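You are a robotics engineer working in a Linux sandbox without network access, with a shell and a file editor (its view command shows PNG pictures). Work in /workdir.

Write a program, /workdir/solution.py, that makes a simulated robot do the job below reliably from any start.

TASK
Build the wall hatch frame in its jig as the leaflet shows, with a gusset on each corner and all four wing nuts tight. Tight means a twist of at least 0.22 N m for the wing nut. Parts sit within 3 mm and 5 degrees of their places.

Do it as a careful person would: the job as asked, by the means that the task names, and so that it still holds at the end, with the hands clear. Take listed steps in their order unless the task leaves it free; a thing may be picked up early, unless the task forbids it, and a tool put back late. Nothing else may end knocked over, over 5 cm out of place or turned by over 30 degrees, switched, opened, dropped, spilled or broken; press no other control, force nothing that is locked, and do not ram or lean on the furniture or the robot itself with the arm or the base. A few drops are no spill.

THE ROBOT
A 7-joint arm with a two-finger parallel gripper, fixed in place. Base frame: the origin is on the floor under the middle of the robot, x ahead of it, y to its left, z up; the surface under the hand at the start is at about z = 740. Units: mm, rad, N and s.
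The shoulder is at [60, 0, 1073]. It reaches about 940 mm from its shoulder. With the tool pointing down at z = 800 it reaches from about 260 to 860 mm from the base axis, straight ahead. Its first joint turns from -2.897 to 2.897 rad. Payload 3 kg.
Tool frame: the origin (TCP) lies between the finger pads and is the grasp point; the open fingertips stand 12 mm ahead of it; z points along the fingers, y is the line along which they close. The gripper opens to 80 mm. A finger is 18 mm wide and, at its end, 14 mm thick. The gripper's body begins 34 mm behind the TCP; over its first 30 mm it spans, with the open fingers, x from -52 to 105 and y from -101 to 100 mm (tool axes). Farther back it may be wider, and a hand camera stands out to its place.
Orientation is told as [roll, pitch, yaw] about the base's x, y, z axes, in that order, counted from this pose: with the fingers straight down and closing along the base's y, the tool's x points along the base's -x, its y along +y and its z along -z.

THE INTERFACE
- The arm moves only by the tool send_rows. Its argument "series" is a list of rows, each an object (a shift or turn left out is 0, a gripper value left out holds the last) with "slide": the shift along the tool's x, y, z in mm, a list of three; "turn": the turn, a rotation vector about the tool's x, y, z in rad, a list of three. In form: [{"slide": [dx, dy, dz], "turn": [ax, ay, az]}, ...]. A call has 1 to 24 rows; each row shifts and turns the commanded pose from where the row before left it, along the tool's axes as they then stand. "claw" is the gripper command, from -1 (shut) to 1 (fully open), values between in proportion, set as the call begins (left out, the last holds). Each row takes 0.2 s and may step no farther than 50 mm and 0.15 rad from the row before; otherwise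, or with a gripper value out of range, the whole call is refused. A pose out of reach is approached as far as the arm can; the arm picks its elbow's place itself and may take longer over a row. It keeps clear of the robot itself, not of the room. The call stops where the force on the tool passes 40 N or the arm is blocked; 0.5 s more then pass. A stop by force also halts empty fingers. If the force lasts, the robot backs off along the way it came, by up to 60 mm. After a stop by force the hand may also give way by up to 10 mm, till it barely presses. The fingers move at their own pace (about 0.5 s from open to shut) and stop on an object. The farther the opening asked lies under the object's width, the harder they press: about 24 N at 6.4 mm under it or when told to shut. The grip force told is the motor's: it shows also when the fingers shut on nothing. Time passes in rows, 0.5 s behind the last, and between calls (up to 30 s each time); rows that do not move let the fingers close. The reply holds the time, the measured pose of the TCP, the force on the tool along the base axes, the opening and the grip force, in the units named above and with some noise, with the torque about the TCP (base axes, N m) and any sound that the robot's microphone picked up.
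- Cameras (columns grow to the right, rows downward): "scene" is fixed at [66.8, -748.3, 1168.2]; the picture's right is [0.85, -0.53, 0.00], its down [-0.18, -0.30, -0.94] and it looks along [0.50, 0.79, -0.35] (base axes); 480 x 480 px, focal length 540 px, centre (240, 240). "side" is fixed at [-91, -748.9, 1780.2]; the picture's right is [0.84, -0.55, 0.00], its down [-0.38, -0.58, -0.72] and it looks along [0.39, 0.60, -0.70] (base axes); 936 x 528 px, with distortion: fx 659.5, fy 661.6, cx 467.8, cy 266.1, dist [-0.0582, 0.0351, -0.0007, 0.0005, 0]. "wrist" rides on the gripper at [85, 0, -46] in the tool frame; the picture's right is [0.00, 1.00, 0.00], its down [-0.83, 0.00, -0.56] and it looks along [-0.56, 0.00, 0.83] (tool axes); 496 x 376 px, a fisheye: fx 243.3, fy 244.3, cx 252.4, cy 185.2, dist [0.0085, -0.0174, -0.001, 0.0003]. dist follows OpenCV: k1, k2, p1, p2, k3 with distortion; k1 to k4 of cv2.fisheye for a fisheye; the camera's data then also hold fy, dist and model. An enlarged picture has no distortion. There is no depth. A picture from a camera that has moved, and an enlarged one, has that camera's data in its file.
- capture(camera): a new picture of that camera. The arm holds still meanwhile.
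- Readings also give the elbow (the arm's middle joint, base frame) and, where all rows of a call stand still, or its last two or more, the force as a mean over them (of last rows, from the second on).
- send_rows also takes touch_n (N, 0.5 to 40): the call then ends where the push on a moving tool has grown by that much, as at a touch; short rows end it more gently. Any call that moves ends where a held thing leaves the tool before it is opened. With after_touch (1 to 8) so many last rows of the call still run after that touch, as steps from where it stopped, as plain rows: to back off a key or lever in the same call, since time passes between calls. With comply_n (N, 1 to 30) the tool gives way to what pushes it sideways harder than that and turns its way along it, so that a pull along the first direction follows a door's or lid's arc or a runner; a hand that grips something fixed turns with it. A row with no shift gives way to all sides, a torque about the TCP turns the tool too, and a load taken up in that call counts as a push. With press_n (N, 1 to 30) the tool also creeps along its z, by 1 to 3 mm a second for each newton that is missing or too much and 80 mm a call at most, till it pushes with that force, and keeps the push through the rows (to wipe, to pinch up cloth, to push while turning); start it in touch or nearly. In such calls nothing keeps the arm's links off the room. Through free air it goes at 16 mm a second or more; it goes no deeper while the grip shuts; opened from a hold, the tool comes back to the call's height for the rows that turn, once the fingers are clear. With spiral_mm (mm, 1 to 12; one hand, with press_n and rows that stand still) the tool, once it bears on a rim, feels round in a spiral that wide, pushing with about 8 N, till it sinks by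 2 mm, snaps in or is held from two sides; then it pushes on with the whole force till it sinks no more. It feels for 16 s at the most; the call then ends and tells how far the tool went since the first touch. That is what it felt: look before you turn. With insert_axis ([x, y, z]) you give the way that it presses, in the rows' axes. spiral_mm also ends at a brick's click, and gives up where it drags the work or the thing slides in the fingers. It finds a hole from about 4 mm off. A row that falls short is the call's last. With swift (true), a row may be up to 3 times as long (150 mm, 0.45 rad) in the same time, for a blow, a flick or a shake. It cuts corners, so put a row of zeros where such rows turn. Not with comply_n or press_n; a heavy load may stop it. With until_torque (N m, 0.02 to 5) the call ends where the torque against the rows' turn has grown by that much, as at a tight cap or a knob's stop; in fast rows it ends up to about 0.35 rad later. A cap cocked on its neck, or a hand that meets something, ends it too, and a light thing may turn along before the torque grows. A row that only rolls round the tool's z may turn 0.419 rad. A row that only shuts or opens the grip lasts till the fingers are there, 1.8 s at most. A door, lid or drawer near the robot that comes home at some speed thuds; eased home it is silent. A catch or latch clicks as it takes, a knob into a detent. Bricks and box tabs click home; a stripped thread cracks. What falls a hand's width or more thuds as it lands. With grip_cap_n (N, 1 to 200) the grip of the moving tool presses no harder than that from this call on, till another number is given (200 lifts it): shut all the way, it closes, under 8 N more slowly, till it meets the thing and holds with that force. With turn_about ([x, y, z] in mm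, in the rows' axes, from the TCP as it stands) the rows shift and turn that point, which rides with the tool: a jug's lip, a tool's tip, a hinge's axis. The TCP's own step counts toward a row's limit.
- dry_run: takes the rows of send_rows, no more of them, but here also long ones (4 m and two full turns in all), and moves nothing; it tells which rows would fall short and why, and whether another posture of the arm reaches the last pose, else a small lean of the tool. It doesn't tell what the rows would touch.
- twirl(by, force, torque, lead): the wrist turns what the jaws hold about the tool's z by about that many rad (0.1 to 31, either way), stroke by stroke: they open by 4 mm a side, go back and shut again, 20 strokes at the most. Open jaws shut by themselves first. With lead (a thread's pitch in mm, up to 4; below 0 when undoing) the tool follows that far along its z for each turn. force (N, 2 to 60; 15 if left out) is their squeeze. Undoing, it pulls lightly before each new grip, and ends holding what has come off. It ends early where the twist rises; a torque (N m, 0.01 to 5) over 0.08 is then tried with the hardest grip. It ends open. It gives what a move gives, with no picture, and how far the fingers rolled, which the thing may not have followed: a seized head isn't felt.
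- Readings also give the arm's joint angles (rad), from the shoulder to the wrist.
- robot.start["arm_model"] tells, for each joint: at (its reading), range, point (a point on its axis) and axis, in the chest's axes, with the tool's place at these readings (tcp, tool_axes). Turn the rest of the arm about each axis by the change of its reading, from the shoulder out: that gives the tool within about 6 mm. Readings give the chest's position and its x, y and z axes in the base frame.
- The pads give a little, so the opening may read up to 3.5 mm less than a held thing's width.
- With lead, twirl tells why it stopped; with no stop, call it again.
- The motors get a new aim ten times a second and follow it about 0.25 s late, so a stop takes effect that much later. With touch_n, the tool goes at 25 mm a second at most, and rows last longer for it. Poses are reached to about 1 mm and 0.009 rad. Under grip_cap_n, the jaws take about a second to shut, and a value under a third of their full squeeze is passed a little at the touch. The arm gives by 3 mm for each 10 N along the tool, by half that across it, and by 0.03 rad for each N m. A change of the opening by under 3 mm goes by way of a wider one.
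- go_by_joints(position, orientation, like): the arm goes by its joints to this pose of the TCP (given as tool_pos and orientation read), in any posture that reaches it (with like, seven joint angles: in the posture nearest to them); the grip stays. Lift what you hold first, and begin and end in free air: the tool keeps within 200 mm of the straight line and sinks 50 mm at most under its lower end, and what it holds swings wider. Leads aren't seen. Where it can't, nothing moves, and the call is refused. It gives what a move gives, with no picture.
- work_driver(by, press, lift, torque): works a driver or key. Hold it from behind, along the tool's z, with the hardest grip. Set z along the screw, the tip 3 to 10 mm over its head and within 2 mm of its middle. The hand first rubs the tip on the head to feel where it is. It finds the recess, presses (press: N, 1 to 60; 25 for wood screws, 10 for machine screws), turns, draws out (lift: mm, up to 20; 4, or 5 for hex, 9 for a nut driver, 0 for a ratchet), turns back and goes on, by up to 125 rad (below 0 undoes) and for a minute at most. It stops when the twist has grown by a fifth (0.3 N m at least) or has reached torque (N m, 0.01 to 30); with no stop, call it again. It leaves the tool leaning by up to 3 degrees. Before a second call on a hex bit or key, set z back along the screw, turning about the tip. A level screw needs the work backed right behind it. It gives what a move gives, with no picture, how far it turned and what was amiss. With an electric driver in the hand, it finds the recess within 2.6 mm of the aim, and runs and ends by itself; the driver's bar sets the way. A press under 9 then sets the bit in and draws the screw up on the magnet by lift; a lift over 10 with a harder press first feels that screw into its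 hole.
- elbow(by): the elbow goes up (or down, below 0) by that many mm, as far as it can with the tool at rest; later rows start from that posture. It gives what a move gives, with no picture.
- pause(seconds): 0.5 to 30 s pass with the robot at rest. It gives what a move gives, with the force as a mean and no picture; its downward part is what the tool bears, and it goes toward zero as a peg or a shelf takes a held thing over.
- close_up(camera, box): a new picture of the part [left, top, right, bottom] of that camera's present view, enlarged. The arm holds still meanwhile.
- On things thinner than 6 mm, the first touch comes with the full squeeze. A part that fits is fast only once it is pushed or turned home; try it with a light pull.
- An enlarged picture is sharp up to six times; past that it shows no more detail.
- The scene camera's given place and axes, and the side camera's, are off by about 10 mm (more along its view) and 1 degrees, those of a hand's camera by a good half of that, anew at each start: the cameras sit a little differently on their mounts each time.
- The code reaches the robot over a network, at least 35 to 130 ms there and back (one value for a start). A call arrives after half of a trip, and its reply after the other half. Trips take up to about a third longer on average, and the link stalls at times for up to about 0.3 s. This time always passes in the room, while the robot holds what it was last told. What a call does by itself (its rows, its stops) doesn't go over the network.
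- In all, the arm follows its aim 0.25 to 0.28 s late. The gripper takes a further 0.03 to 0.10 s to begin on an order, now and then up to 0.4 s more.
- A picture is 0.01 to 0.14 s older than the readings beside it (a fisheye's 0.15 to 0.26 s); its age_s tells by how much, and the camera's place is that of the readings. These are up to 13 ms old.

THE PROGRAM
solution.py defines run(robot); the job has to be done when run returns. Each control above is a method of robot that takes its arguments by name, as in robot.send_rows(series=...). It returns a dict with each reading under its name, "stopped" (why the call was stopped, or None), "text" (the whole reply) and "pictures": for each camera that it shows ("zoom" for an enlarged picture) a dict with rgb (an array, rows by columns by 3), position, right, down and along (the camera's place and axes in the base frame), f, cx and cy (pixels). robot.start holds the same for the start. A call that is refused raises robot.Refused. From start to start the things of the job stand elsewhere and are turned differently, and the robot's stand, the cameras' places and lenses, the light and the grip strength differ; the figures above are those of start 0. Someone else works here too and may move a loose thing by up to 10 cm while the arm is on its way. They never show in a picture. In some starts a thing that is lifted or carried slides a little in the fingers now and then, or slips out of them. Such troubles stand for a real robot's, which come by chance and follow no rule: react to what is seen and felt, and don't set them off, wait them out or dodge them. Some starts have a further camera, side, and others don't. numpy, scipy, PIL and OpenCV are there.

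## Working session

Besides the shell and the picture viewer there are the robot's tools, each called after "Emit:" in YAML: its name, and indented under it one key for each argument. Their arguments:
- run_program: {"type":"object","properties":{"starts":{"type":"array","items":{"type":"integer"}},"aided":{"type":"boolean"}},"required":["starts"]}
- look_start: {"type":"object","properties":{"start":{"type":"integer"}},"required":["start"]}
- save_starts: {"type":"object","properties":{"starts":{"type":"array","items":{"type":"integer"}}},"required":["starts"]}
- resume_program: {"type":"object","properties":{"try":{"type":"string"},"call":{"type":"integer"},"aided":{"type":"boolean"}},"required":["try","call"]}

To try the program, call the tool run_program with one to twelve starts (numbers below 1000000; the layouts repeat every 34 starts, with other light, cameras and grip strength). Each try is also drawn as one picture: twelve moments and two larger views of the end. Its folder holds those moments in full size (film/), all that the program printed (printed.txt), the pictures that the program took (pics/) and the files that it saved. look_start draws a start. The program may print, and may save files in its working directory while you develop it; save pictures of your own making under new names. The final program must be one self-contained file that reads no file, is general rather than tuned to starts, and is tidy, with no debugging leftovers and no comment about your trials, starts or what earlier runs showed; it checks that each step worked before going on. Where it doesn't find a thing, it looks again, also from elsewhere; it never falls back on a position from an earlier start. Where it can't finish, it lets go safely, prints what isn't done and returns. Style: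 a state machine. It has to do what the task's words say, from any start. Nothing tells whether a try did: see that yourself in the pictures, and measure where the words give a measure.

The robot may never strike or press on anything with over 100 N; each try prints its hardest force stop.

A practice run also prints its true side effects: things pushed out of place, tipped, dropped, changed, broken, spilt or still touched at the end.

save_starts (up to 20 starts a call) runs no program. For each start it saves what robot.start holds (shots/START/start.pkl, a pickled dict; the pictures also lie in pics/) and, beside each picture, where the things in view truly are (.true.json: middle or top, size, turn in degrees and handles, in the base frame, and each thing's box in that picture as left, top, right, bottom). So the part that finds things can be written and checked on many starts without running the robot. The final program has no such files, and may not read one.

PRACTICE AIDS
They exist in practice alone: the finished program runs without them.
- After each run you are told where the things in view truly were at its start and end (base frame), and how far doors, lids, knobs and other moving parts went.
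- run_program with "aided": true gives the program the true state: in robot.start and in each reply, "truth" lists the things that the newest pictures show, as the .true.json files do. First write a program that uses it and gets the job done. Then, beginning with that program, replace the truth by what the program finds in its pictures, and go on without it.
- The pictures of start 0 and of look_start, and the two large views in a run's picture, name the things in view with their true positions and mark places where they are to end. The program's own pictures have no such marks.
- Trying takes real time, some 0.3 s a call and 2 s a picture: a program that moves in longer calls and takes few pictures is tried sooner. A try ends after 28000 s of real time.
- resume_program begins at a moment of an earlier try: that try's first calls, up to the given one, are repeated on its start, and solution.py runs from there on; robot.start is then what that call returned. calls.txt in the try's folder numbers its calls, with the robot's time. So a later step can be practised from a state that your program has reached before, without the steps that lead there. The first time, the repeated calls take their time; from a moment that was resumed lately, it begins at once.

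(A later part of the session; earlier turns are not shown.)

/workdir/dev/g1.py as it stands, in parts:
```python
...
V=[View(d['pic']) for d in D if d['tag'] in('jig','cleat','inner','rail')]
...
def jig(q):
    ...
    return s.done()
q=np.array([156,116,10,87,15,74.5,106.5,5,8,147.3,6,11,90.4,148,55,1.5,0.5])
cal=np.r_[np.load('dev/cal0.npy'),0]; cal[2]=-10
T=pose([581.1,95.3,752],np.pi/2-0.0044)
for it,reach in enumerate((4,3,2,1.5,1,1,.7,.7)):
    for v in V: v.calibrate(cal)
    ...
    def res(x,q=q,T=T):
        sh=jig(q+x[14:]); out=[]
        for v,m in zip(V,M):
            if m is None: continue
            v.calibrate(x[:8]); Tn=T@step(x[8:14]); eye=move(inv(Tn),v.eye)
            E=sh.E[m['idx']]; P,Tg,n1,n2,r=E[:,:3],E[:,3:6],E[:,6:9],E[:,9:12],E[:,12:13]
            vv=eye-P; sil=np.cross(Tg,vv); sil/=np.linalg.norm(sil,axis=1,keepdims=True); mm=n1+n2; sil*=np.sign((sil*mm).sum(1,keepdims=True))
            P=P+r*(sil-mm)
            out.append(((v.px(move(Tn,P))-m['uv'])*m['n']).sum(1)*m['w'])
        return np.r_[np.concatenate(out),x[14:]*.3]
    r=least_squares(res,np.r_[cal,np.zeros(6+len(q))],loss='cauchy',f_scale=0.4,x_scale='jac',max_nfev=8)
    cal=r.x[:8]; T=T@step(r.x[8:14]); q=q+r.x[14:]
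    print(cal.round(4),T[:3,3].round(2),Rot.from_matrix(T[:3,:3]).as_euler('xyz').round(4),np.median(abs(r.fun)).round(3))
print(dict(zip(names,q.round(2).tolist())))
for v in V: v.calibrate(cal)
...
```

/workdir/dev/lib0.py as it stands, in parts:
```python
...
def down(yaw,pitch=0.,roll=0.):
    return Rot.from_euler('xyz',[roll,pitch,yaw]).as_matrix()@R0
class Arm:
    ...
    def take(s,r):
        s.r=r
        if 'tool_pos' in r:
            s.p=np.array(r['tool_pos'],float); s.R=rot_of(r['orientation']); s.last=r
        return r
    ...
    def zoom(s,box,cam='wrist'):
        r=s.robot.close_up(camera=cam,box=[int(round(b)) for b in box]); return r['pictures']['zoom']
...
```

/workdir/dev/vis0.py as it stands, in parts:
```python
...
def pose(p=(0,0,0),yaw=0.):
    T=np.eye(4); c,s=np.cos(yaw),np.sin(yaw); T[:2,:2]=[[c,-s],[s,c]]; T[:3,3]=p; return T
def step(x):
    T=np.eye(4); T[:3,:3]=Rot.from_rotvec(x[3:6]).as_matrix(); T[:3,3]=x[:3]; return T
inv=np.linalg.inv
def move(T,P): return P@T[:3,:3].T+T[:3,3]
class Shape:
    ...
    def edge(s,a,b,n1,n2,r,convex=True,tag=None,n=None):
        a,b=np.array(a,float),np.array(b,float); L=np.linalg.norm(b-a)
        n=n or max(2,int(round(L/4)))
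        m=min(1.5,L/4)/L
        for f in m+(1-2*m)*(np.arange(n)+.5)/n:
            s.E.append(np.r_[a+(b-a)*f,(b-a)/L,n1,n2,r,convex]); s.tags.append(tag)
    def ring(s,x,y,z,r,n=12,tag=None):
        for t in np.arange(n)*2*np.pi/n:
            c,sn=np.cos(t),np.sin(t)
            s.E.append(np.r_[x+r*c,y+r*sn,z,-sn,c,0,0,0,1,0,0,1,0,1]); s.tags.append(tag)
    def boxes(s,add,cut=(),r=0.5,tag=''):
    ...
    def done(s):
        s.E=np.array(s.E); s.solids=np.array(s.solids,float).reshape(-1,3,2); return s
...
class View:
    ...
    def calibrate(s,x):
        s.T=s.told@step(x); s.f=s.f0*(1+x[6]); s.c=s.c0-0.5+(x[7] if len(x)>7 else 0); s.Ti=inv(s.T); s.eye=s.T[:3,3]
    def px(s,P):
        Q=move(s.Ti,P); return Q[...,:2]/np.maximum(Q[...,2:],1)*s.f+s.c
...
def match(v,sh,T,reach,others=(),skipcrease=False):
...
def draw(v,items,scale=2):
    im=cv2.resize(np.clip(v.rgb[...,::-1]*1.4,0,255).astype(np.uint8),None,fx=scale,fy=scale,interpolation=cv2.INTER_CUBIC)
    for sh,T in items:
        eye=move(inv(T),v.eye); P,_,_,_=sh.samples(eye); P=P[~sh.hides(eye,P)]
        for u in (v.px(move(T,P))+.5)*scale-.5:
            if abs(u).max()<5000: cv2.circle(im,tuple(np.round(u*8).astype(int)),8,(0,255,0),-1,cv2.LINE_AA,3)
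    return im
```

View /workdir/dev/m.png

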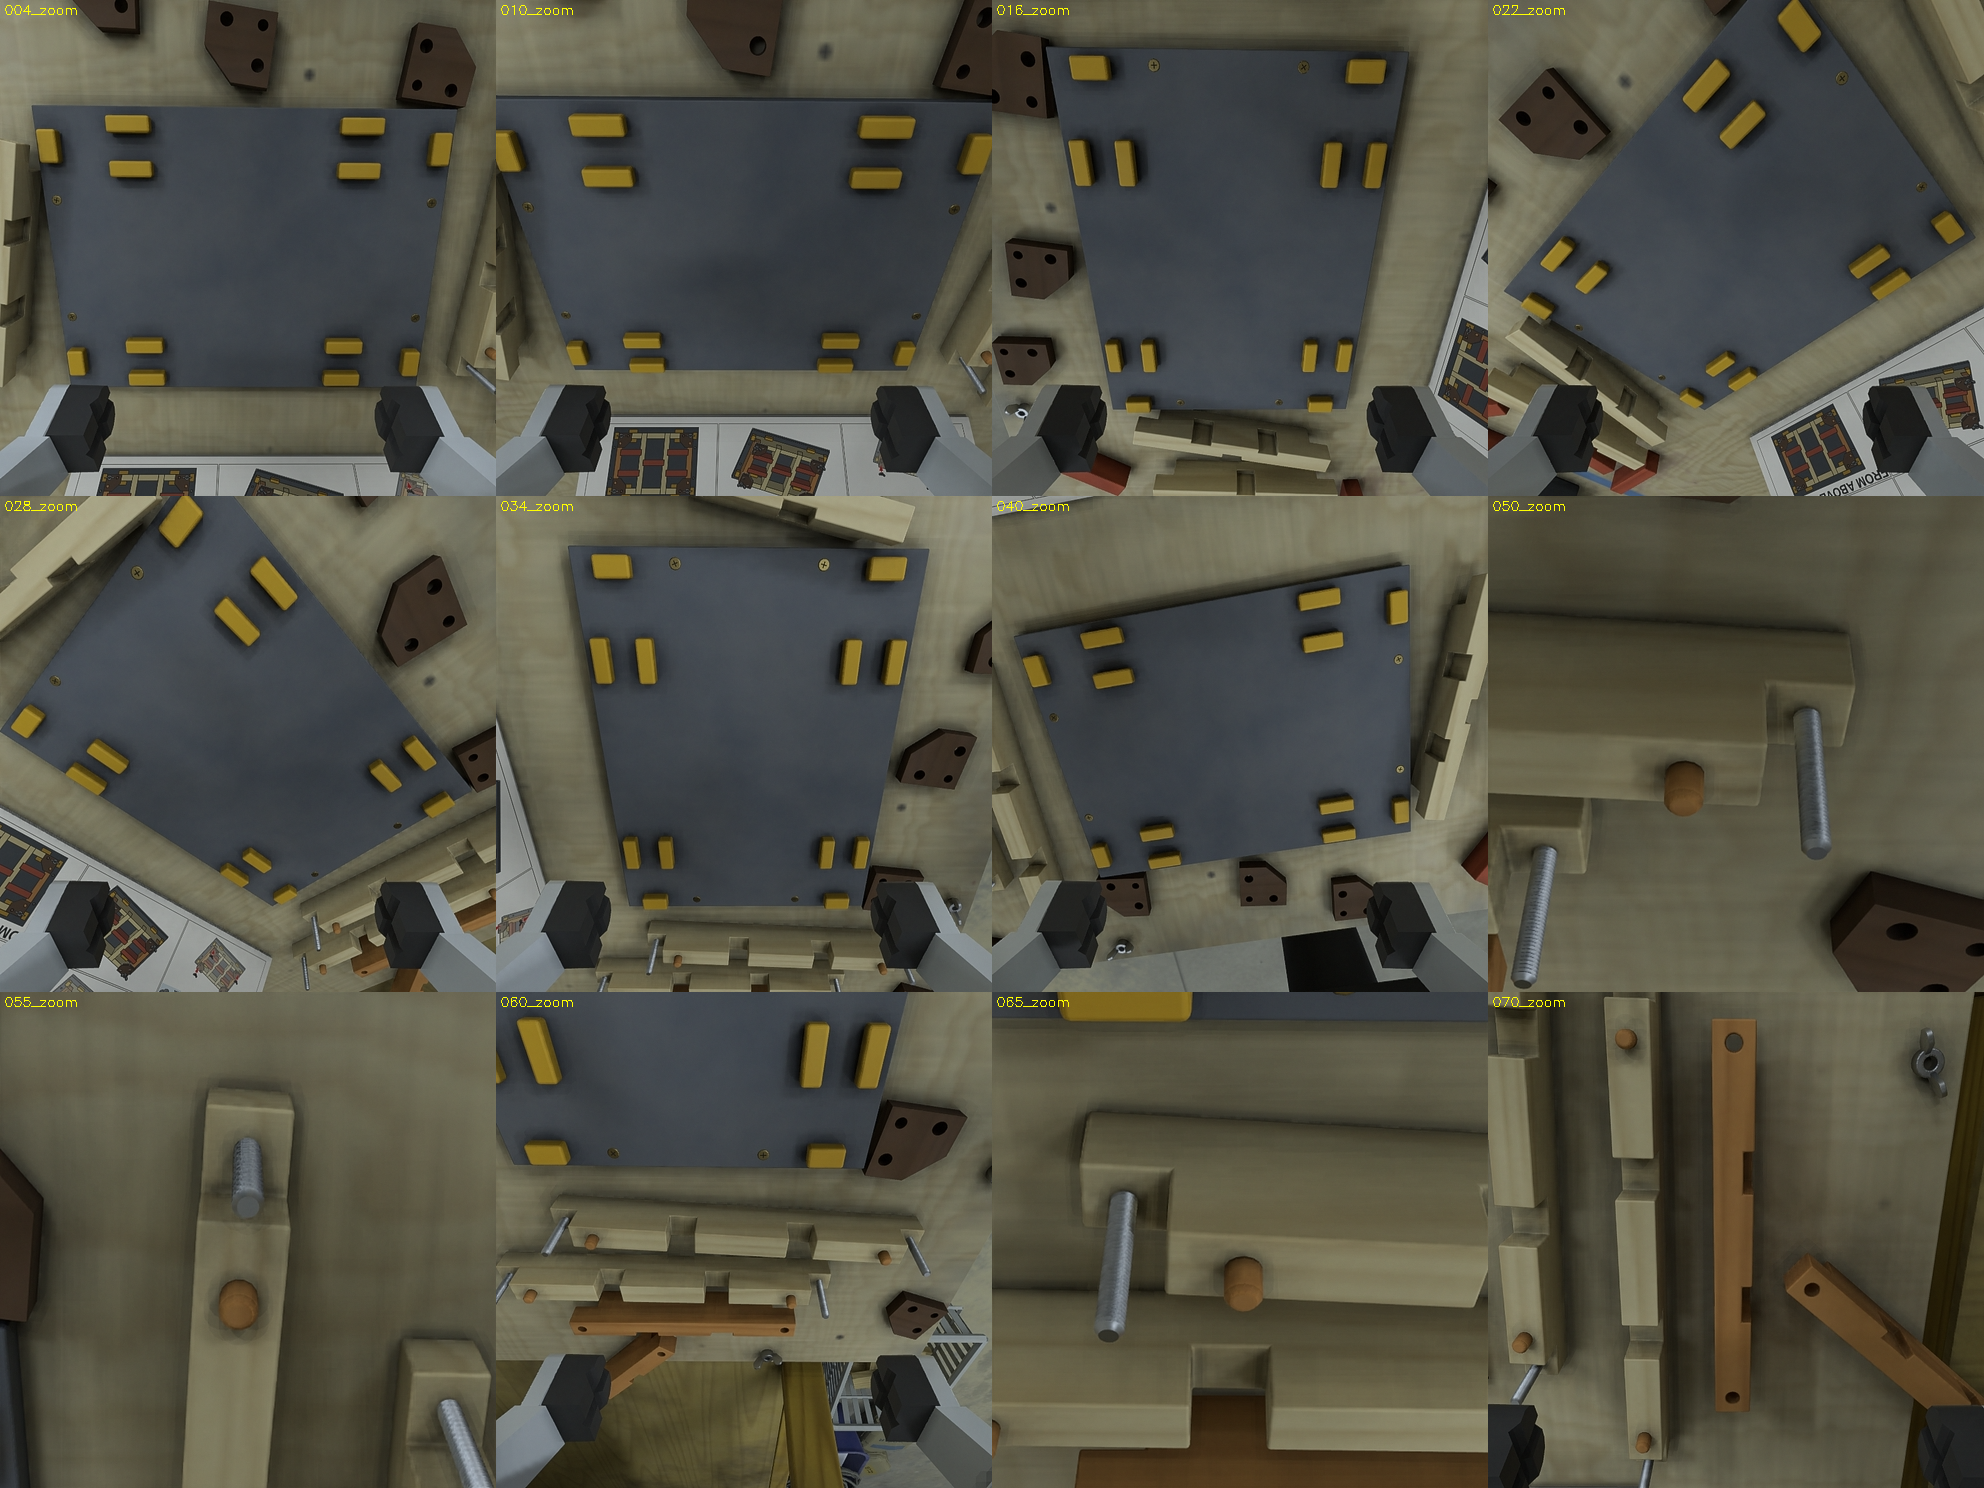

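```bash
cd /workdir; cat >> dev/vis0.py <<'E'
def gn(res,x,eps,fs,its=2,prior=None):
    x=np.array(x,float)
    for _ in range(its):
        r=res(x); J=np.stack([(res(x+np.eye(len(x))[k]*eps[k])-r)/eps[k] for k in range(len(x))],1)
        d=np.zeros(len(x))
        for _ in range(5):
            w=1/(1+((r+J@d)/fs)**2); H=J.T@(J*w[:,None])+np.diag(prior if prior is not None else np.full(len(x),1e-6))
            d=-np.linalg.solve(H,J.T@(w*r))
        x+=d
    return x,res(x),np.sqrt(np.diag(inv(H)))*0.3
E
python3 - <<'E'
s=open('/workdir/dev/g1.py').read()
s=s.replace("-3,ch]","0.01,ch]")
a=s.index("    r=least_squares"); b=s.index("print(dict(zip")
s=s[:a]+"""    x,r,sd=gn(res,np.r_[cal,np.zeros(6+len(q))],np.r_[[.01]*3,[1e-4]*4,.01,[.01]*3,[1e-4]*3,[.01]*len(q)],max(.3,reach/3),its=1)
    cal=x[:8]; T=T@step(x[8:14]); q=q+x[14:]
    print(cal.round(4).tolist(),T[:3,3].round(2),Rot.from_matrix(T[:3,:3]).as_euler('xyz').round(4),np.median(abs(r)).round(3))
print(sd[:14].round(4))
"""+s[b:]
s=s.replace("(4,3,2,1.5,1,1,.7,.7)","(4,3,3,2,2,1.5,1,1,1,1)")
open('/workdir/dev/g1.py','w').write(s)
E
time python3 dev/g1.py
```

```text
[-0.146, -2.4016, -13.682, -0.0088, 0.0109, -0.0079, 0.0016, 0.4797] [580.53  95.14 754.75] [-1.1000e-03  9.0000e-04  1.5706e+00] 0.449
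[-0.2968, -1.9876, -14.7754, -0.0082, 0.0114, -0.0068, 0.0014, 0.6216] [580.32  94.96 756.33] [-8.0000e-04  8.0000e-04  1.5695e+00] 0.28
[-0.1315, -1.9132, -16.5196, -0.0086, 0.0105, -0.0074, 0.0057, 0.4616] [580.3   94.9  758.01] [-1.4000e-03  9.0000e-04  1.5701e+00] 0.236
[-0.1082, -1.6281, -16.3153, -0.0082, 0.0109, -0.0078, 0.0048, 0.5512] [580.32  94.95 758.58] [-1.9000e-03  4.0000e-04  1.5706e+00] 0.211
[-0.1319, -1.4301, -15.6682, -0.0074, 0.0107, -0.0077, 0.0021, 0.4204] [580.35  94.96 758.75] [-2.1000e-03  3.0000e-04  1.5705e+00] 0.22
[-0.0896, -1.2117, -14.7274, -0.0063, 0.0101, -0.0079, -0.0017, 0.2404] [580.41  94.98 758.99] [-2.3000e-03  4.0000e-04  1.5707e+00] 0.219
[-0.1314, -1.1986, -14.389, -0.0061, 0.0102, -0.008, -0.003, 0.2054] [580.44  95.02 758.99] [-2.2000e-03  7.0000e-04  1.5708e+00] 0.211
[-0.1579, -1.1966, -14.2928, -0.006, 0.0102, -0.008, -0.0033, 0.1789] [580.44  95.02 758.95] [-2.2000e-03  8.0000e-04  1.5707e+00] 0.209
[-0.1605, -1.1752, -14.2667, -0.006, 0.0102, -0.008, -0.0034, 0.1664] [580.44  95.02 758.99] [-2.2000e-03  8.0000e-04  1.5708e+00] 0.209
[-0.1697, -1.1967, -14.2932, -0.006, 0.0102, -0.008, -0.0033, 0.1698] [580.44  95.02 758.97] [-2.2000e-03  8.0000e-04  1.5708e+00] 0.207
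[5.160e-02 7.710e-02 1.502e-01 3.000e-04 2.000e-04 1.000e-04 6.000e-04
 6.080e-02 1.160e-02 1.270e-02 8.300e-02 2.000e-04 2.000e-04 1.000e-04]
{'L': 160.17, 'W': 120.3, 'T': 19.77, 'cx': 86.96, 'cl': 15.76, 'ci': 74.5, 'co': 106.53, 'cw': 5.74, 'ch': 3.27, 'ex': 147.52, 'ew': 6.7, 'el': 11.74, 'ey': 90.51, 'sx': 148.0, 'sy': 55.0, 'r': 2.63, 'r2': 16.98}
real	0m8.042s
user	0m8.796s
sys	0m0.170s
```

```bash
cd /workdir; sed -i 's/x\[14:\]\*.3\]/x[14:]*np.r_[.3,.3,100,[.3]*13,100]]/; s/q=np.array(\[156,116,10,/q=np.array([156,116,12,/' dev/g1.py; python3 dev/g1.py | tail -6 && python3 - <<'E'
import sys; sys.path.insert(0,'/workdir/dev')
exec(open('/workdir/dev/g1.py').read().split('q=np.array')[0])
cal,T,q=pickle.load(open('dev/jig0.pkl','rb'))
for v in V: v.calibrate(cal)
sh=jig(q)
cv2.imwrite('dev/m.png',np.hstack([draw(V[i],[(sh,T)],3)[150:800,300:1488] for i in (12,)]))
E
```

```text
[-0.4924, -3.0559, -20.3028, -0.0156, 0.0124, -0.0105, 0.0241, 0.7589] [580.65  95.17 753.74] [-6.0000e-04  1.1000e-03  1.5738e+00] 0.232
[-0.4705, -3.0569, -20.39, -0.0156, 0.0124, -0.0105, 0.0244, 0.7586] [580.64  95.17 753.74] [-6.0000e-04  1.0000e-03  1.5738e+00] 0.235
[-0.4787, -3.0549, -20.2947, -0.0156, 0.0124, -0.0105, 0.0241, 0.7529] [580.64  95.17 753.73] [-6.0000e-04  1.1000e-03  1.5738e+00] 0.234
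[7.100e-02 9.490e-02 1.933e-01 3.000e-04 3.000e-04 2.000e-04 8.000e-04
 7.850e-02 1.400e-02 1.610e-02 7.640e-02 2.000e-04 1.000e-04 1.000e-04]
{'L': 157.85, 'W': 118.04, 'T': 11.99, 'cx': 86.26, 'cl': 15.66, 'ci': 74.19, 'co': 106.16, 'cw': 6.13, 'ch': 11.02, 'ex': 147.2, 'ew': 7.76, 'el': 12.36, 'ey': 90.41, 'sx': 148.0, 'sy': 55.0, 'r': 9.66, 'r2': 0.51}
```

View /workdir/dev/m.png

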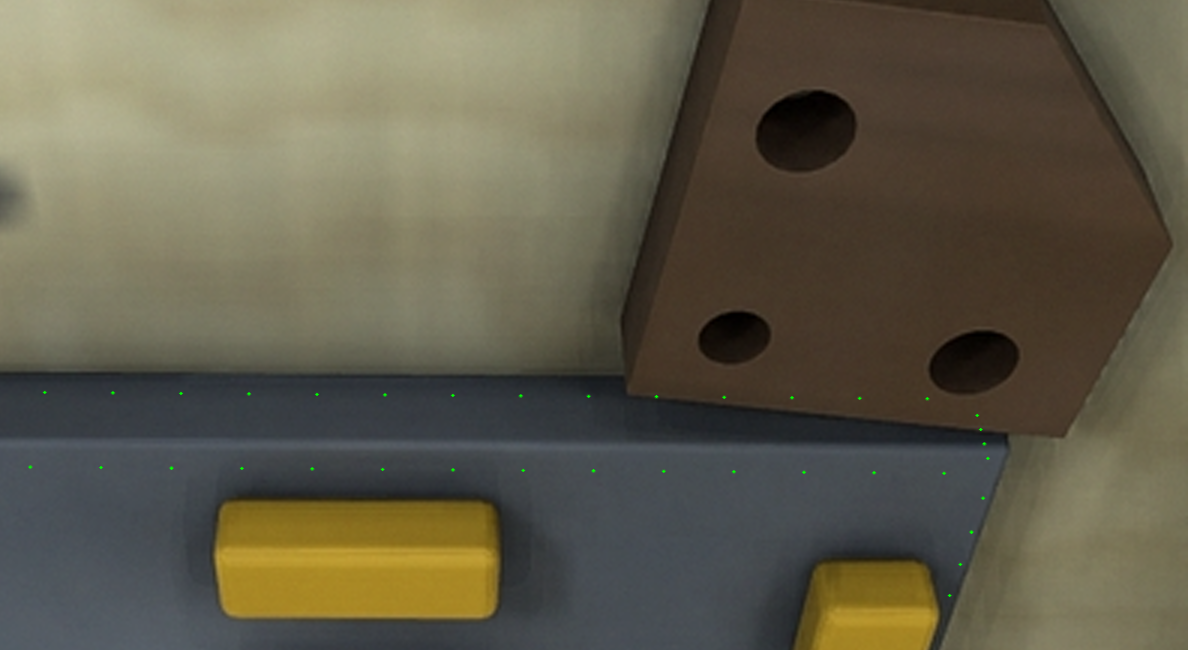

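```bash
cd /workdir; python3 dev/g0.py >/dev/null; sed -i 's/np.r_\[.3,.3,100,\[.3\]\*13,100\]/np.r_[.3,.3,1,[.3]*12,300,300]/; s/q=np.array(\[156,116,12,/q=np.array([160,120,10,/; s/cal\[2\]=-10/cal[2]=-13/; s/T=pose(\[581.1,95.3,752\],np.pi\/2-0.0044)/T=pose([580.5,95.1,750],np.pi\/2)/; s/(4,3,3,2,2,1.5,1,1,1,1)/(3,3,2,2,1.5,1,1,1,1)/' dev/g1.py; python3 dev/g1.py | tail -6 && python3 - <<'E'
import sys; sys.path.insert(0,'/workdir/dev')
exec(open('/workdir/dev/g1.py').read().split('q=np.array')[0])
cal,T,q=pickle.load(open('dev/jig0.pkl','rb'))
for v in V: v.calibrate(cal)
sh=jig(q)
cv2.imwrite('dev/m.png',np.hstack([draw(V[i],[(sh,T)],3)[450:900,450:1488] for i in (12,)]))
E
```

```text
[-0.4256, -1.32, -15.296, -0.0067, 0.0107, -0.0075, 0.0011, 0.0957] [580.67  95.04 752.02] [-1.4000e-03  1.0000e-04  1.5705e+00] 0.212
[-0.4215, -1.3162, -15.3165, -0.0066, 0.0107, -0.0075, 0.0012, 0.0951] [580.67  95.04 752.02] [-1.4000e-03  1.0000e-04  1.5705e+00] 0.212
[-0.4225, -1.3092, -15.2932, -0.0066, 0.0107, -0.0075, 0.0011, 0.0955] [580.67  95.04 752.03] [-1.4000e-03  1.0000e-04  1.5706e+00] 0.21
[3.39e-02 5.66e-02 1.01e-01 2.00e-04 2.00e-04 1.00e-04 4.00e-04 4.06e-02
 8.90e-03 8.90e-03 5.02e-02 1.00e-04 1.00e-04 1.00e-04]
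{'L': 159.46, 'W': 119.58, 'T': 13.8, 'cx': 86.96, 'cl': 15.62, 'ci': 74.46, 'co': 106.45, 'cw': 5.63, 'ch': 9.62, 'ex': 147.46, 'ew': 6.6, 'el': 11.66, 'ey': 90.48, 'sx': 148.0, 'sy': 55.0, 'r': 1.5, 'r2': 0.5}
```

View /workdir/dev/m.png

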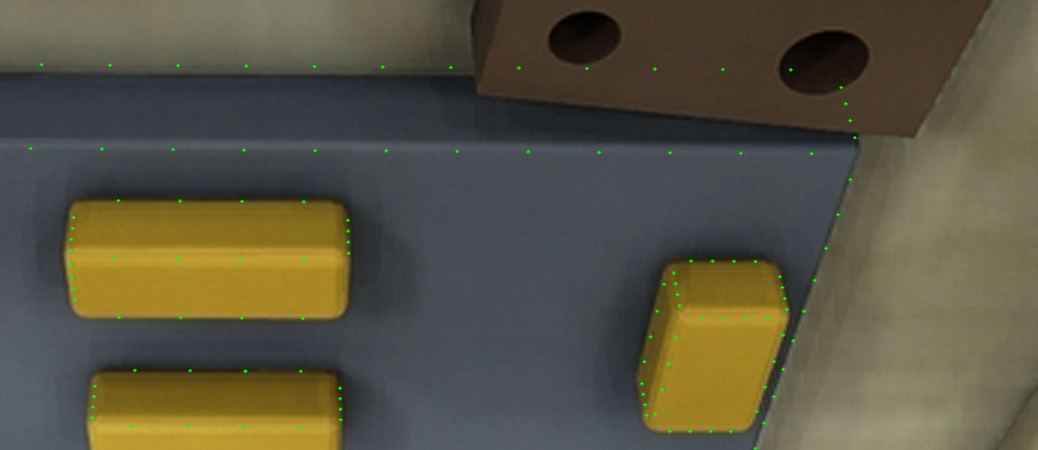

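```bash
cd /workdir; cat > dev/g2.py <<'E'
import sys; sys.path.insert(0,'dev')
from vis0 import *
from scipy.optimize import least_squares
D=pickle.load(open('runs/005_start0/geo0.pkl','rb'))
cal,TJ,q=pickle.load(open('dev/jig0.pkl','rb'))
import glob
files=[f.split('/')[-1][:3] for f in sorted(glob.glob('runs/005_start0/pics/*zoom.png'))]
Z=[d for d in D if d['tag']!='fish']
V={}
for f,d in zip(files,Z):
    v=View(d['pic']); v.calibrate(cal); V[int(f)]=v
def tri(*obs):
    r=least_squares(lambda P:np.concatenate([V[k].px(P)-np.array([u,w]) for k,u,w in obs]),[500,200,760.]); return r.x,abs(r.fun).max()
if __name__=='__main__':
    T=pose([544,304,740],np.radians(-4))
    for n,o in (('bolt top',[(50,1815-1488,852-496),(55,248,1203-992),(60,926-496,1270-992)]),('dowel top',[(50,1684-1488,800-496),(55,238,1311-992),(60,885-496,1259-992)]),
                ('bolt2 top',[(65,1108-992,1335-992),(60,546-496,1253-992)]),('dowel2',[(65,1243-992,1297-992),(60,591-496,1244-992)]),
                ('top corner',[(50,1767-1488,742-496),(55,198,1217-992)]),('lap corner',[(50,1855-1488,683-496),(55,206,1103-992)])):
        P,e=tri(*o); print(n,move(inv(T),P).round(1),round(e,1))
E
python3 dev/g2.py
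```

```text
bolt top [-129.9   -0.5   55.7] 3.7
dowel top [-103.8   -0.5   44.7] 1.6
bolt2 top [131.2   2.1  55.7] 0.9
dowel2 [105.    1.7  44.5] 0.9
top corner [-119.8   -9.8   36.3] 0.7
lap corner [-139.   -10.2   17.3] 0.2
```

```bash
cd /workdir; cat > dev/g3.py <<'E'
import sys; sys.path.insert(0,'dev')
from g2 import *
R=0.8
def rail():
    s=Shape().boxes([[-140,140,-9.5,9.5,0,38]],[[a*c-w,a*c+w,-9.5,9.5,19,38] for a in(-1,1) for c,w in ((43.5,10),(130,10))],r=R)
    for a in(-1,1):
        s.posts+=[(a*130.5,0,3,22,55),(a*104.5,0,4,39,44)]
    return s.done()
def stud(g):
    s=Shape().boxes([[-100,100,-9.5,9.5,0,38]],[[a*90-10,a*90+10,-9.5,9.5,0,19] for a in(-1,1)]+[[x-10,x+10,min(b*4.5,b*9.5),max(b*4.5,b*9.5),12,38] for x,b in g],r=R)
    return s
def end():
    s=stud([(-33,1),(33,1)])
    for a in(-1,1): s.ring(a*90.5,0,38,4,tag=('ring',a))
    return s.done()
def inner(): return stud([(-33,1),(33,1),(0,-1)]).done()
def block(): return Shape().boxes([[-38.5,38.5,-9.5,9.5,0,26]],r=R).done()
def gusset():
    s=Shape(); C=np.array([[-25,-25],[25,-25],[25,0],[0,25],[-25,25.]])
    for i in range(5):
        a,b=C[i],C[(i+1)%5]; t=(b-a)/np.linalg.norm(b-a); n=[t[1],-t[0],0]
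        s.edge([*a,12],[*b,12],[0,0,1],n,0.2,tag=('top',i)); s.edge([*a,0],[*b,0],[0,0,-1],n,0.2,tag=('bot',i))
    for k,(x,y,r) in enumerate(((-15.5,-15.5,3.6),(10.5,-15.5,4.5),(-15.5,10.5,4.5))): s.ring(x,y,12,r,16,tag=('ring',k))
    return s.done()
def fit(sh,T,views,dof=(0,1,2,5),reaches=(4,3,2,1.5,1,1)):
    for reach in reaches:
        M=[(v,match(v,sh,T,reach)) for v in views]; M=[(v,m) for v,m in M if m]
        def res(x):
            y=np.zeros(6); y[list(dof)]=x
            return np.concatenate([((v.px(move(T@step(y),m['P']))-m['uv'])*m['n']).sum(1)*m['mm']*m['w'] for v,m in M])
        x,r,sd=gn(res,np.zeros(len(dof)),np.array([.01,.01,.01,1e-4,1e-4,1e-4])[list(dof)],max(.2,reach/4),1)
        y=np.zeros(6); y[list(dof)]=x; T=T@step(y)
    return T,r
def report(sh,T,views,reach=2):
    acc={}
    for v in views:
        m=match(v,sh,T,reach)
        if not m: continue
        u0=v.px(move(T,m['P'])); J=np.stack([((v.px(move(T,m['P']+e*.1))-u0)*m['n']).sum(1)*10 for e in np.eye(3)],1)*m['mm'][:,None]
        r=((m['uv']-u0)*m['n']).sum(1)*m['mm']
        for i,j,rr,P in zip(m['idx'],J,r,m['P']):
            tag=sh.tags[i] if i>=0 else ('post',i)
            if tag[0] in('ring','post'):
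                c=np.array(sh.posts[-1-i][:2]) if i<0 else sh.E[[t==tag for t in sh.tags],:2].mean(0)
                d=P[:2]-c; j=np.r_[j[:2],j[:2]@d/np.linalg.norm(d)]
            acc.setdefault(tag,[]).append(np.r_[j,rr])
    for t,a in acc.items():
        a=np.array(a); x=np.zeros(3)
        if len(a)<8: continue
        for _ in range(8):
            w=1/(1+((a[:,3]-a[:,:3]@x)/.25)**2); x=np.linalg.solve(a[:,:3].T@(a[:,:3]*w[:,None])+np.eye(3)*.3,a[:,:3].T@(w*a[:,3]))
        print('  ',*t,len(a),x.round(1))
if __name__=='__main__':
  out=[]
  for n,sh,T,vs,show in (('rail',rail(),pose([544,304,738.5],np.radians(-3.6)),(50,55,60,65,70,75,80,124),60),
                  ('end',end(),pose([595,405,738.5],0),(60,70,75,80),75),
                  ('inner',inner(),pose([584,-96,738.5],np.radians(168+180)),(16,22,28,40,130,136,142),130),
                  ('block',block(),pose([428,-152,738.5],np.radians(-35)),(136,146,151),146),
                  ('gusset',gusset(),pose([419,90,738.5],np.radians(-98)),(4,10,16,34,105,110),110)):
    if len(sys.argv)>1 and n not in sys.argv: continue
    views=[V[k] for k in vs]
    T,r=fit(sh,T,views); print(n,T[:3,3].round(2),np.degrees(np.arctan2(T[1,0],T[0,0])).round(2),np.median(abs(r)).round(2))
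    if len(sys.argv)>1: report(sh,T,views,2.5)
    out.append(cv2.resize(draw(V[show],[(sh,T)]),None,fx=.65,fy=.65,interpolation=cv2.INTER_AREA))
  while len(out)%3: out.append(out[0]*0)
  cv2.imwrite('dev/m.png',np.vstack([np.hstack(out[i:i+3]) for i in range(0,len(out),3)]))
E
sed -i 's/tuple(np.round(u\*8).astype(int)),8,/tuple(np.round(u*8).astype(int)),12,/' dev/vis0.py; python3 dev/g3.py
```

```text
rail [544.78 304.15 739.4 ] -3.58 0.14
end [595.68 405.05 739.59] -0.02 0.15
inner [584.63 -95.94 739.64] -12.46 0.19
block [ 428.54 -152.11  739.3 ] -34.94 0.17
gusset [420.13  89.5  739.21] -98.11 0.21
```

View /workdir/dev/m.png

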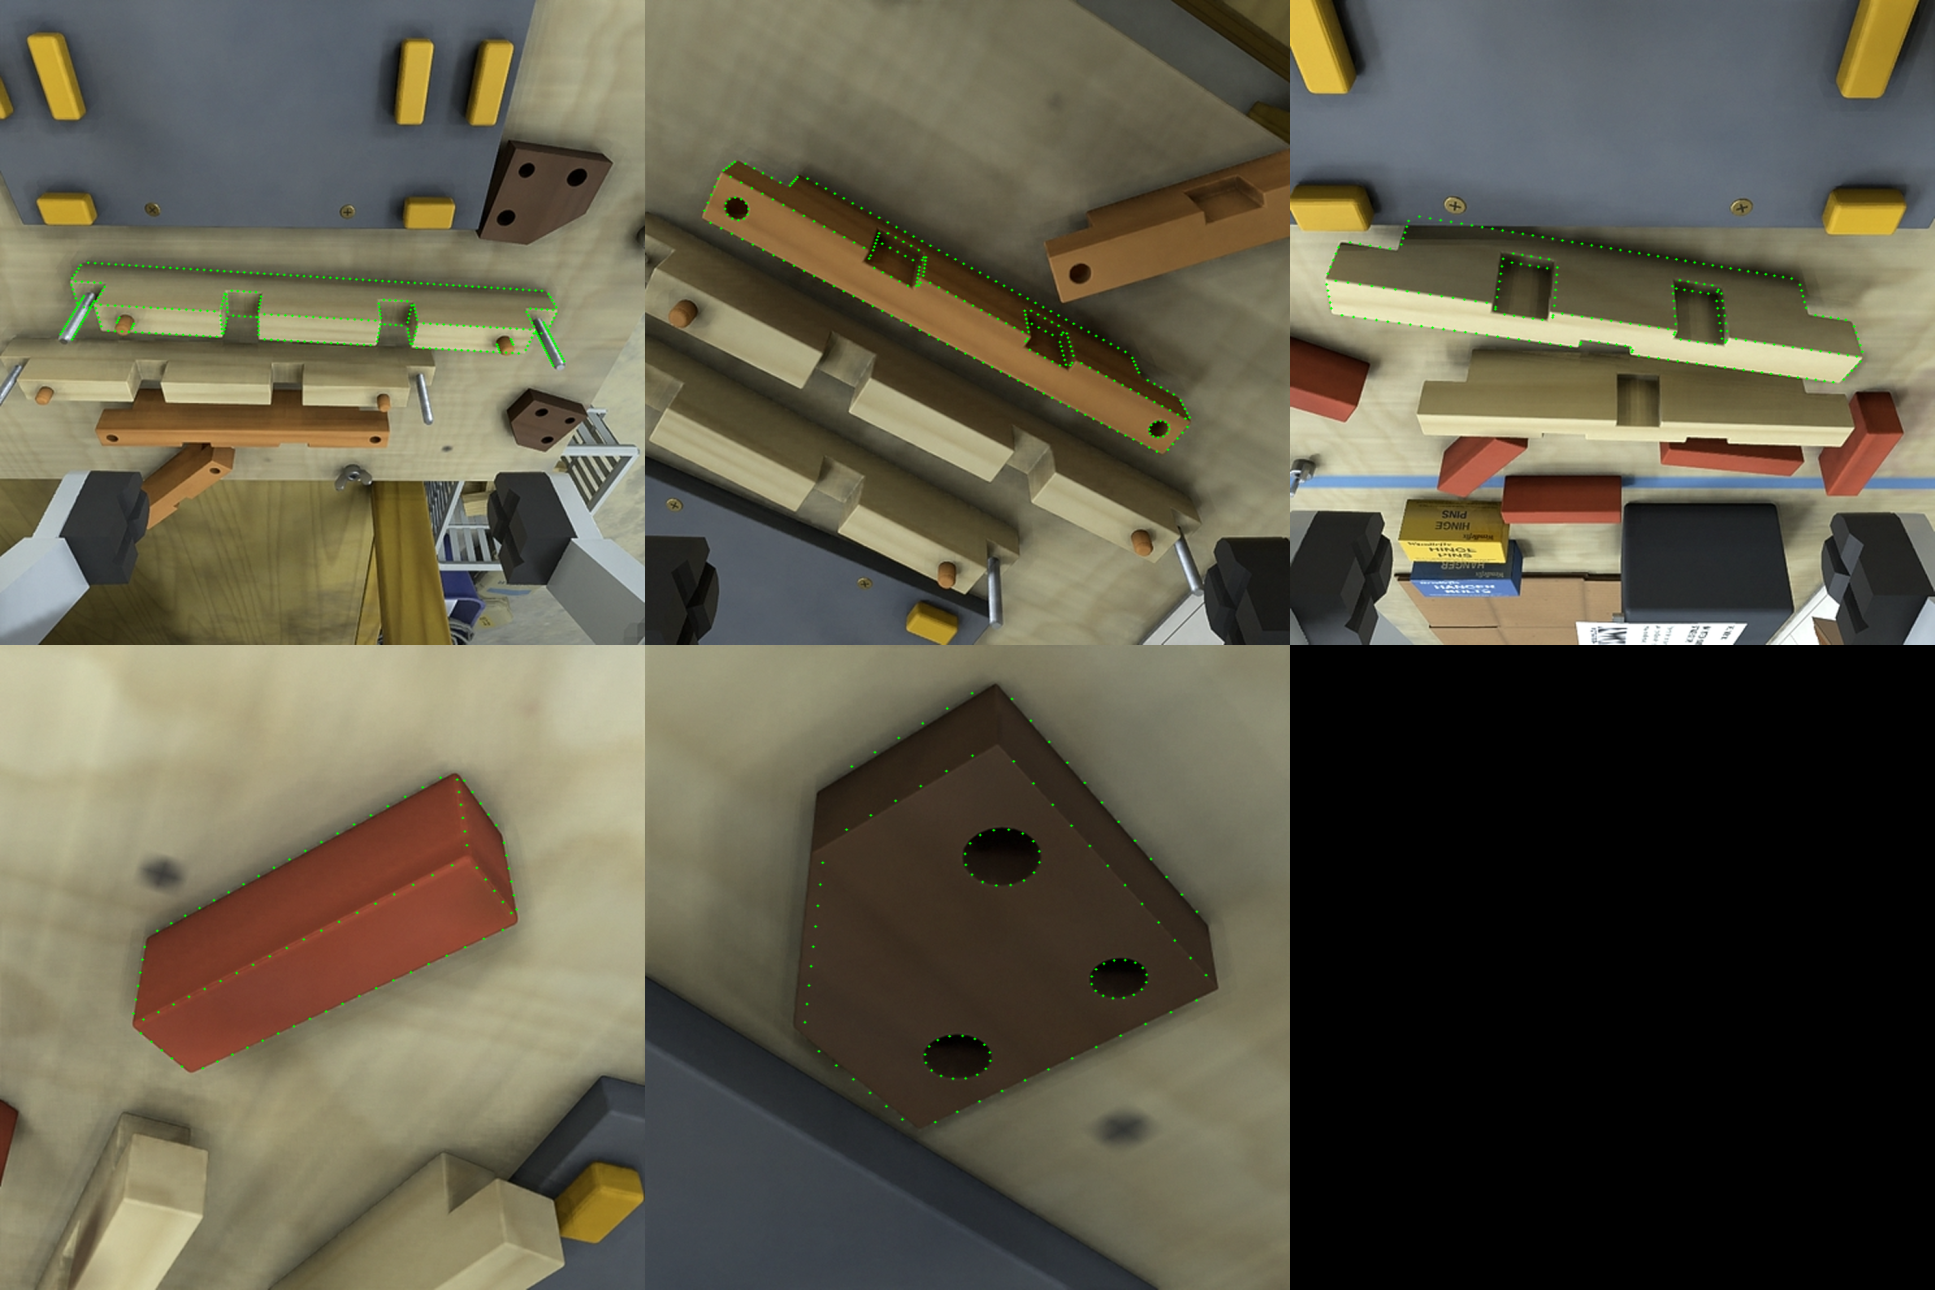

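```bash
cd /workdir; python3 dev/g3.py rail end inner gusset | grep -v " x -1[04]0.0 1[04]0.0 xx" | awk '{print}' | cut -c1-70 | pr -2 -t -w 140; python3 - <<'E'
import sys; sys.path.insert(0,'dev')
from vis0 import *
D=pickle.load(open('runs/005_start0/geo0.pkl','rb'))
A=[];B=[]
for d in D:
    v=View(d['pic']); T=np.eye(4); T[:3,:3]=d['R']; T[:3,3]=d['p']
    X=inv(T)@v.told; A.append(np.r_[X[:3,3],Rot.from_matrix(X[:3,:3]).as_rotvec()])
A=np.array(A); print(A.mean(0),A.std(0))
E
```

```text
rail [544.78 304.15 739.4 ] -3.58 0.14				      	  y -9.5 9.5 z 38.0 x 100.0 20 [-0.1 -0.   0.3]
    x -140.0 140.0 y -9.5 z 0.0 184 [-0.   0.3 -0.2]		      	  z 19.0 38.0 x -100.0 y -9.5 10 [ 0.2 -0.1 -0. ]
    x -140.0 -120.0 y -9.5 z 19.0 20 [-0.   0.1 -0.4]		      	  z 12.0 38.0 x 43.0 y 9.5 14 [ 0.4 -0.1  0. ]
    x -120.0 -53.5 y -9.5 z 38.0 64 [ 0.   0.1 -0.3]		      	  z 0.0 19.0 x 80.0 y -9.5 10 [0.2 0.  0. ]
    x -140.0 -120.0 y 9.5 z 19.0 15 [ 0. -0. -0.]		      	  z 19.0 38.0 x 100.0 y -9.5 10 [ 0.1  0.4 -0. ]
    x -120.0 -53.5 y 9.5 z 38.0 65 [-0. -0. -0.]		      	 ring -1 48 [-0.1 -0.1 -0. ]
    y -9.5 9.5 z 19.0 x -140.0 20 [-0.1	 0.  -0.3]		      	 ring 1 48 [-0.3 -0.  -0.1]
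    y -9.5 9.5 z 38.0 x -120.0 20 [-0.6 -0.  -0.2]		      	  x -43.0 -23.0 y 9.5 z 12.0 9 [ 0.  -0.2  0.1]
    z 0.0 19.0 x -140.0 y -9.5 15 [0.1 0.3 0. ]			      	  x -80.0 80.0 y 9.5 z 0.0 40 [ 0. -0.	0.]
    z 19.0 38.0 x -120.0 y -9.5 15 [-0.5  0.2  0. ]		      inner [584.63 -95.94 739.64] -12.46 0.19
   post -1 112 [ 0.2  0.2 -0.3]					      	  x -100.0 -10.0 y -9.5 z 38.0 138 [-0.	  0.2  0. ]
   post -2 24 [ 0.1 -0.	 -0. ]					      	  x 10.0 100.0 y -9.5 z 38.0 94 [-0.   0.1  0. ]
    x -53.5 -33.5 y -9.5 z 19.0 17 [-0.	 -0.1 -0.4]		      	  x -10.0 10.0 y -4.5 z 38.0 28 [-0.   0.  -0.1]
    x 33.5 53.5 y -9.5 z 19.0 23 [ 0.  -0.1 -0.1]		      	  x -43.0 -23.0 y 4.5 z 12.0 22 [-0.  -0.1 -0.2]
    x 120.0 140.0 y -9.5 z 19.0 14 [-0.	 -0.2 -0.2]		      	  x 23.0 43.0 y 4.5 z 12.0 19 [0.  0.5 0.1]
    x -33.5 33.5 y -9.5 z 38.0 60 [ 0.	0. -0.]			      	  x -43.0 -23.0 y 4.5 z 38.0 32 [-0.  -0.1 -0. ]
    x 53.5 120.0 y -9.5 z 38.0 77 [ 0.	-0.1 -0.2]		      	  x 23.0 43.0 y 4.5 z 38.0 27 [ 0.  -0.1 -0. ]
    x -53.5 -33.5 y 9.5 z 19.0 18 [-0.	 0.  -0.1]		      	  x -80.0 80.0 y 9.5 z 0.0 157 [-0.  -0.7 -1.2]
    x 33.5 53.5 y 9.5 z 19.0 21 [-0. -0.  0.]			      	  x -43.0 -23.0 y 9.5 z 12.0 25 [ 0.   0.5 -0.3]
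    x 120.0 140.0 y 9.5 z 19.0 16 [-0.	-0.1 -0.2]		      	  x 23.0 43.0 y 9.5 z 12.0 27 [0.  0.1 0.9]
    x -33.5 33.5 y 9.5 z 38.0 85 [0. 0. 0.]			      	  x -100.0 -80.0 y 9.5 z 19.0 25 [-0.  -0.   0.3]
    x 53.5 120.0 y 9.5 z 38.0 82 [-0.  -0.   0.2]		      	  x 80.0 100.0 y 9.5 z 19.0 20 [0.  0.	0.4]
    y -9.5 9.5 z 19.0 x 53.5 25 [ 0.  -0.   0.5]		      	  x -100.0 -43.0 y 9.5 z 38.0 98 [-0.  -0.1 -0.1]
    y -9.5 9.5 z 19.0 x 140.0 20 [-0.2	0.   0.5]		      	  x -23.0 23.0 y 9.5 z 38.0 71 [-0.  -0.1 -0.1]
    y -9.5 9.5 z 38.0 x -53.5 13 [-0.2 -0.  -0.1]		      	  x 43.0 100.0 y 9.5 z 38.0 69 [ 0.  -0.1  0.1]
    y -9.5 9.5 z 38.0 x -33.5 19 [-0.1 -0.  -0.5]		      	  y -9.5 9.5 z 38.0 x -100.0 30 [-0.   0.  -0.4]
    y -9.5 9.5 z 38.0 x 33.5 25 [-0.3  0.   0.2]		      	  y 4.5 9.5 z 38.0 x -43.0 14 [-1.   0.	 -0.2]
    y -9.5 9.5 z 38.0 x 53.5 22 [-0.2 -0.  -0. ]		      	  y 4.5 9.5 z 38.0 x -23.0 12 [-1.  -0.	 -0.4]
    y -9.5 9.5 z 38.0 x 120.0 20 [0.1 0.  0.6]			      	  y -9.5 -4.5 z 38.0 x -10.0 12 [-0.1  0.  -0.2]
    z 19.0 38.0 x -53.5 y -9.5 10 [-0.3	 0.4  0. ]		      	  y -9.5 -4.5 z 38.0 x 10.0 10 [-0.  -0.  -0.4]
    z 19.0 38.0 x -53.5 y 9.5 10 [ 0.2 -0.2 -0. ]		      	  y 4.5 9.5 z 38.0 x 23.0 10 [ 0.9  0.	-0.3]
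    z 19.0 38.0 x -33.5 y -9.5 10 [ 0.1 -0.1  0. ]		      	  y 4.5 9.5 z 38.0 x 43.0 12 [ 0.9 -0.	-0.5]
    z 19.0 38.0 x 33.5 y -9.5 15 [-0.3	0.1 -0. ]		      	  y -9.5 9.5 z 38.0 x 100.0 20 [-0.1  0.  -0. ]
    z 19.0 38.0 x 53.5 y -9.5 22 [-0.2	0.2  0. ]		      	  z 19.0 38.0 x -100.0 y 9.5 20 [ 0.1 -0.3 -0. ]
    z 19.0 38.0 x 53.5 y 9.5 20 [ 0. -0. -0.]			      	  z 0.0 19.0 x -80.0 y 9.5 19 [-0.5 -0.4 -0. ]
    z 19.0 38.0 x 120.0 y -9.5 10 [0.4 0.2 0. ]			      	  z 12.0 38.0 x -43.0 y 9.5 36 [-1.1 -0.2 -0. ]
    z 0.0 19.0 x 140.0 y -9.5 10 [-0.1	0.2  0. ]		      	  z 12.0 38.0 x -23.0 y 4.5 16 [-0.4 -0.3 -0. ]
   post -3 126 [ 0.1  0.2 -0.2]					      	  z 12.0 38.0 x -23.0 y 9.5 29 [-1.  -0.1 -0. ]
   post -4 24 [ 0. -0.	0.]					      	  z 12.0 38.0 x 23.0 y 9.5 27 [ 0.6  0.1 -0. ]
    x -140.0 140.0 y 9.5 z 0.0 99 [-0.	-0.5  0.5]		      	  z 12.0 38.0 x 43.0 y 4.5 18 [0.9 0.4 0. ]
    z 19.0 38.0 x -33.5 y 9.5 15 [ 0.1 -0.1  0. ]		      	  z 12.0 38.0 x 43.0 y 9.5 30 [ 0.8 -0.2 -0. ]
    z 19.0 38.0 x 33.5 y 9.5 10 [-0.2  0.1 -0. ]		      	  z 0.0 19.0 x 80.0 y 9.5 20 [ 0.5 -0.	 0. ]
    z 19.0 38.0 x 120.0 y 9.5 10 [0.1 0.1 0. ]			      	  z 19.0 38.0 x 100.0 y 9.5 19 [ 0.2 -0.2 -0. ]
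    z 0.0 19.0 x 140.0 y 9.5 10 [ 0.2 -0.   0. ]		      	  z 12.0 38.0 x -10.0 y -9.5 8 [-0.7  0.2 -0. ]
end [595.68 405.05 739.59] -0.02 0.15				      	  x -80.0 80.0 y -9.5 z 0.0 40 [0.  1.5 0.2]
    x -80.0 80.0 y -9.5 z 0.0 62 [ 0.  -0.4  0.4]		      gusset [420.13  89.5  739.21] -98.11 0.21
    x -100.0 -80.0 y -9.5 z 19.0 10 [-0.   0.3	0.2]		      	 top 0 56 [ 0.	-0.  -0.2]
    x 80.0 100.0 y -9.5 z 19.0 10 [0.  0.5 0.1]			      	 top 1 30 [-0.4 -0.   0.1]
    x -100.0 100.0 y -9.5 z 38.0 200 [ 0.   0.1 -0.2]		      	 top 2 54 [1.1 1.1 0.4]
    x -43.0 -23.0 y 4.5 z 38.0 20 [ 0.	-0.1  0.1]		      	 top 3 36 [-0.	-0.6  0. ]
    x 23.0 43.0 y 4.5 z 38.0 20 [-0.  -0.1  0. ]		      	 bot 3 18 [-0.	-0.1  0. ]
    x -100.0 -43.0 y 9.5 z 38.0 56 [ 0.	 -0.   0.2]		      	 top 4 69 [ 0.1 -0.   0.2]
    x -23.0 23.0 y 9.5 z 38.0 48 [-0.  -0.1  0.1]		      	 ring 0 80 [-0.	 -0.   0.2]
    x 43.0 100.0 y 9.5 z 38.0 56 [ 0.  -0.1  0.2]		      	 ring 1 80 [-0.	  0.   0.2]
    y -9.5 9.5 z 38.0 x -100.0 20 [ 0.1 -0.  -0.2]		      	 ring 2 96 [-0.1  0.   0.2]
    y 4.5 9.5 z 38.0 x -43.0 8 [-0.7  0.  -0.2]			      	 bot 4 12 [0.1 0.  0. ]
    y 4.5 9.5 z 38.0 x -23.0 8 [-1.2 -0.  -0.1]			      	 bot 1 12 [-0.7	 0.  -0.2]
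    y 4.5 9.5 z 38.0 x 23.0 8 [0.6 0.  0.3]			      	 bot 2 9 [ 0.7	0.7 -0.6]
    y 4.5 9.5 z 38.0 x 43.0 8 [0.5 0.  0.2]			      	 bot 0 12 [0.  0.1 0. ]
[ 84.90117687   0.12710656 -45.94528999  -0.46774619  -0.46896273
   1.52099139] [0.29950057 0.27707127 0.22993172 0.00136964 0.00104046 0.0005659 ]
```

```bash
cd /workdir; cat > dev/t3.py <<'E'
def run(robot):
    a=Arm(robot)
    Z={'slide':[0,0,0]}
    cp,cR=a.p.copy(),a.R.copy()
    log=[]
    def go(p,R,tag='',tail=2,**kw):
        nonlocal cp,cR
        p=np.array(p,float)
        rows=a.rows(cp,cR,p,R,35,0.12)+[Z]*tail
        p0,Ra=a.p.copy(),a.R.copy()
        a.take(robot.send_rows(series=rows,**kw))
        print(tag,'cmd',np.round(p-cp,2),np.round(Rot.from_matrix(R@cR.T).as_rotvec()*1000,1),'did',np.round(a.p-p0,1),np.round(Rot.from_matrix(a.R@Ra.T).as_rotvec()*1000,0),'err',np.round(a.p-p,1),np.round(Rot.from_matrix(a.R@R.T).as_rotvec()*1000,0),a.last['time'])
        cp,cR=p,R
    go([560,100,860],down(0.3))
    go(cp,cR)
    for i in range(8): go(cp+[0.3,0,0],cR)
    for i in range(8): go(cp+[-0.3,0,0],cR)
    for i in range(4): go(cp+[0,0.6,0],cR)
    for i in range(4): go(cp+[0,-0.6,0],cR)
    y=0.3
    for i in range(6): y+=0.002; go(cp,down(y))
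    for i in range(6): y-=0.002; go(cp,down(y))
    for i in range(3): go(cp+[0,0,-5],cR)
    for i in range(2): go(cp+[0,0,5],cR)
    for i in range(3): go(cp+[0,0,-2],cR)
    for i in range(4): go(cp+[0,0,-2],cR,'touch',touch_n=5)
    for d in ([100,0,0],[-100,0,0],[0,100,0],[0,-100,0],[0,0,100],[0,0,-100]): go(cp+d,cR)
    for d in (1,-1): y+=d; go(cp,down(y))
E
cat dev/lib0.py dev/t3.py > solution.py
```

```text
(no output)
```

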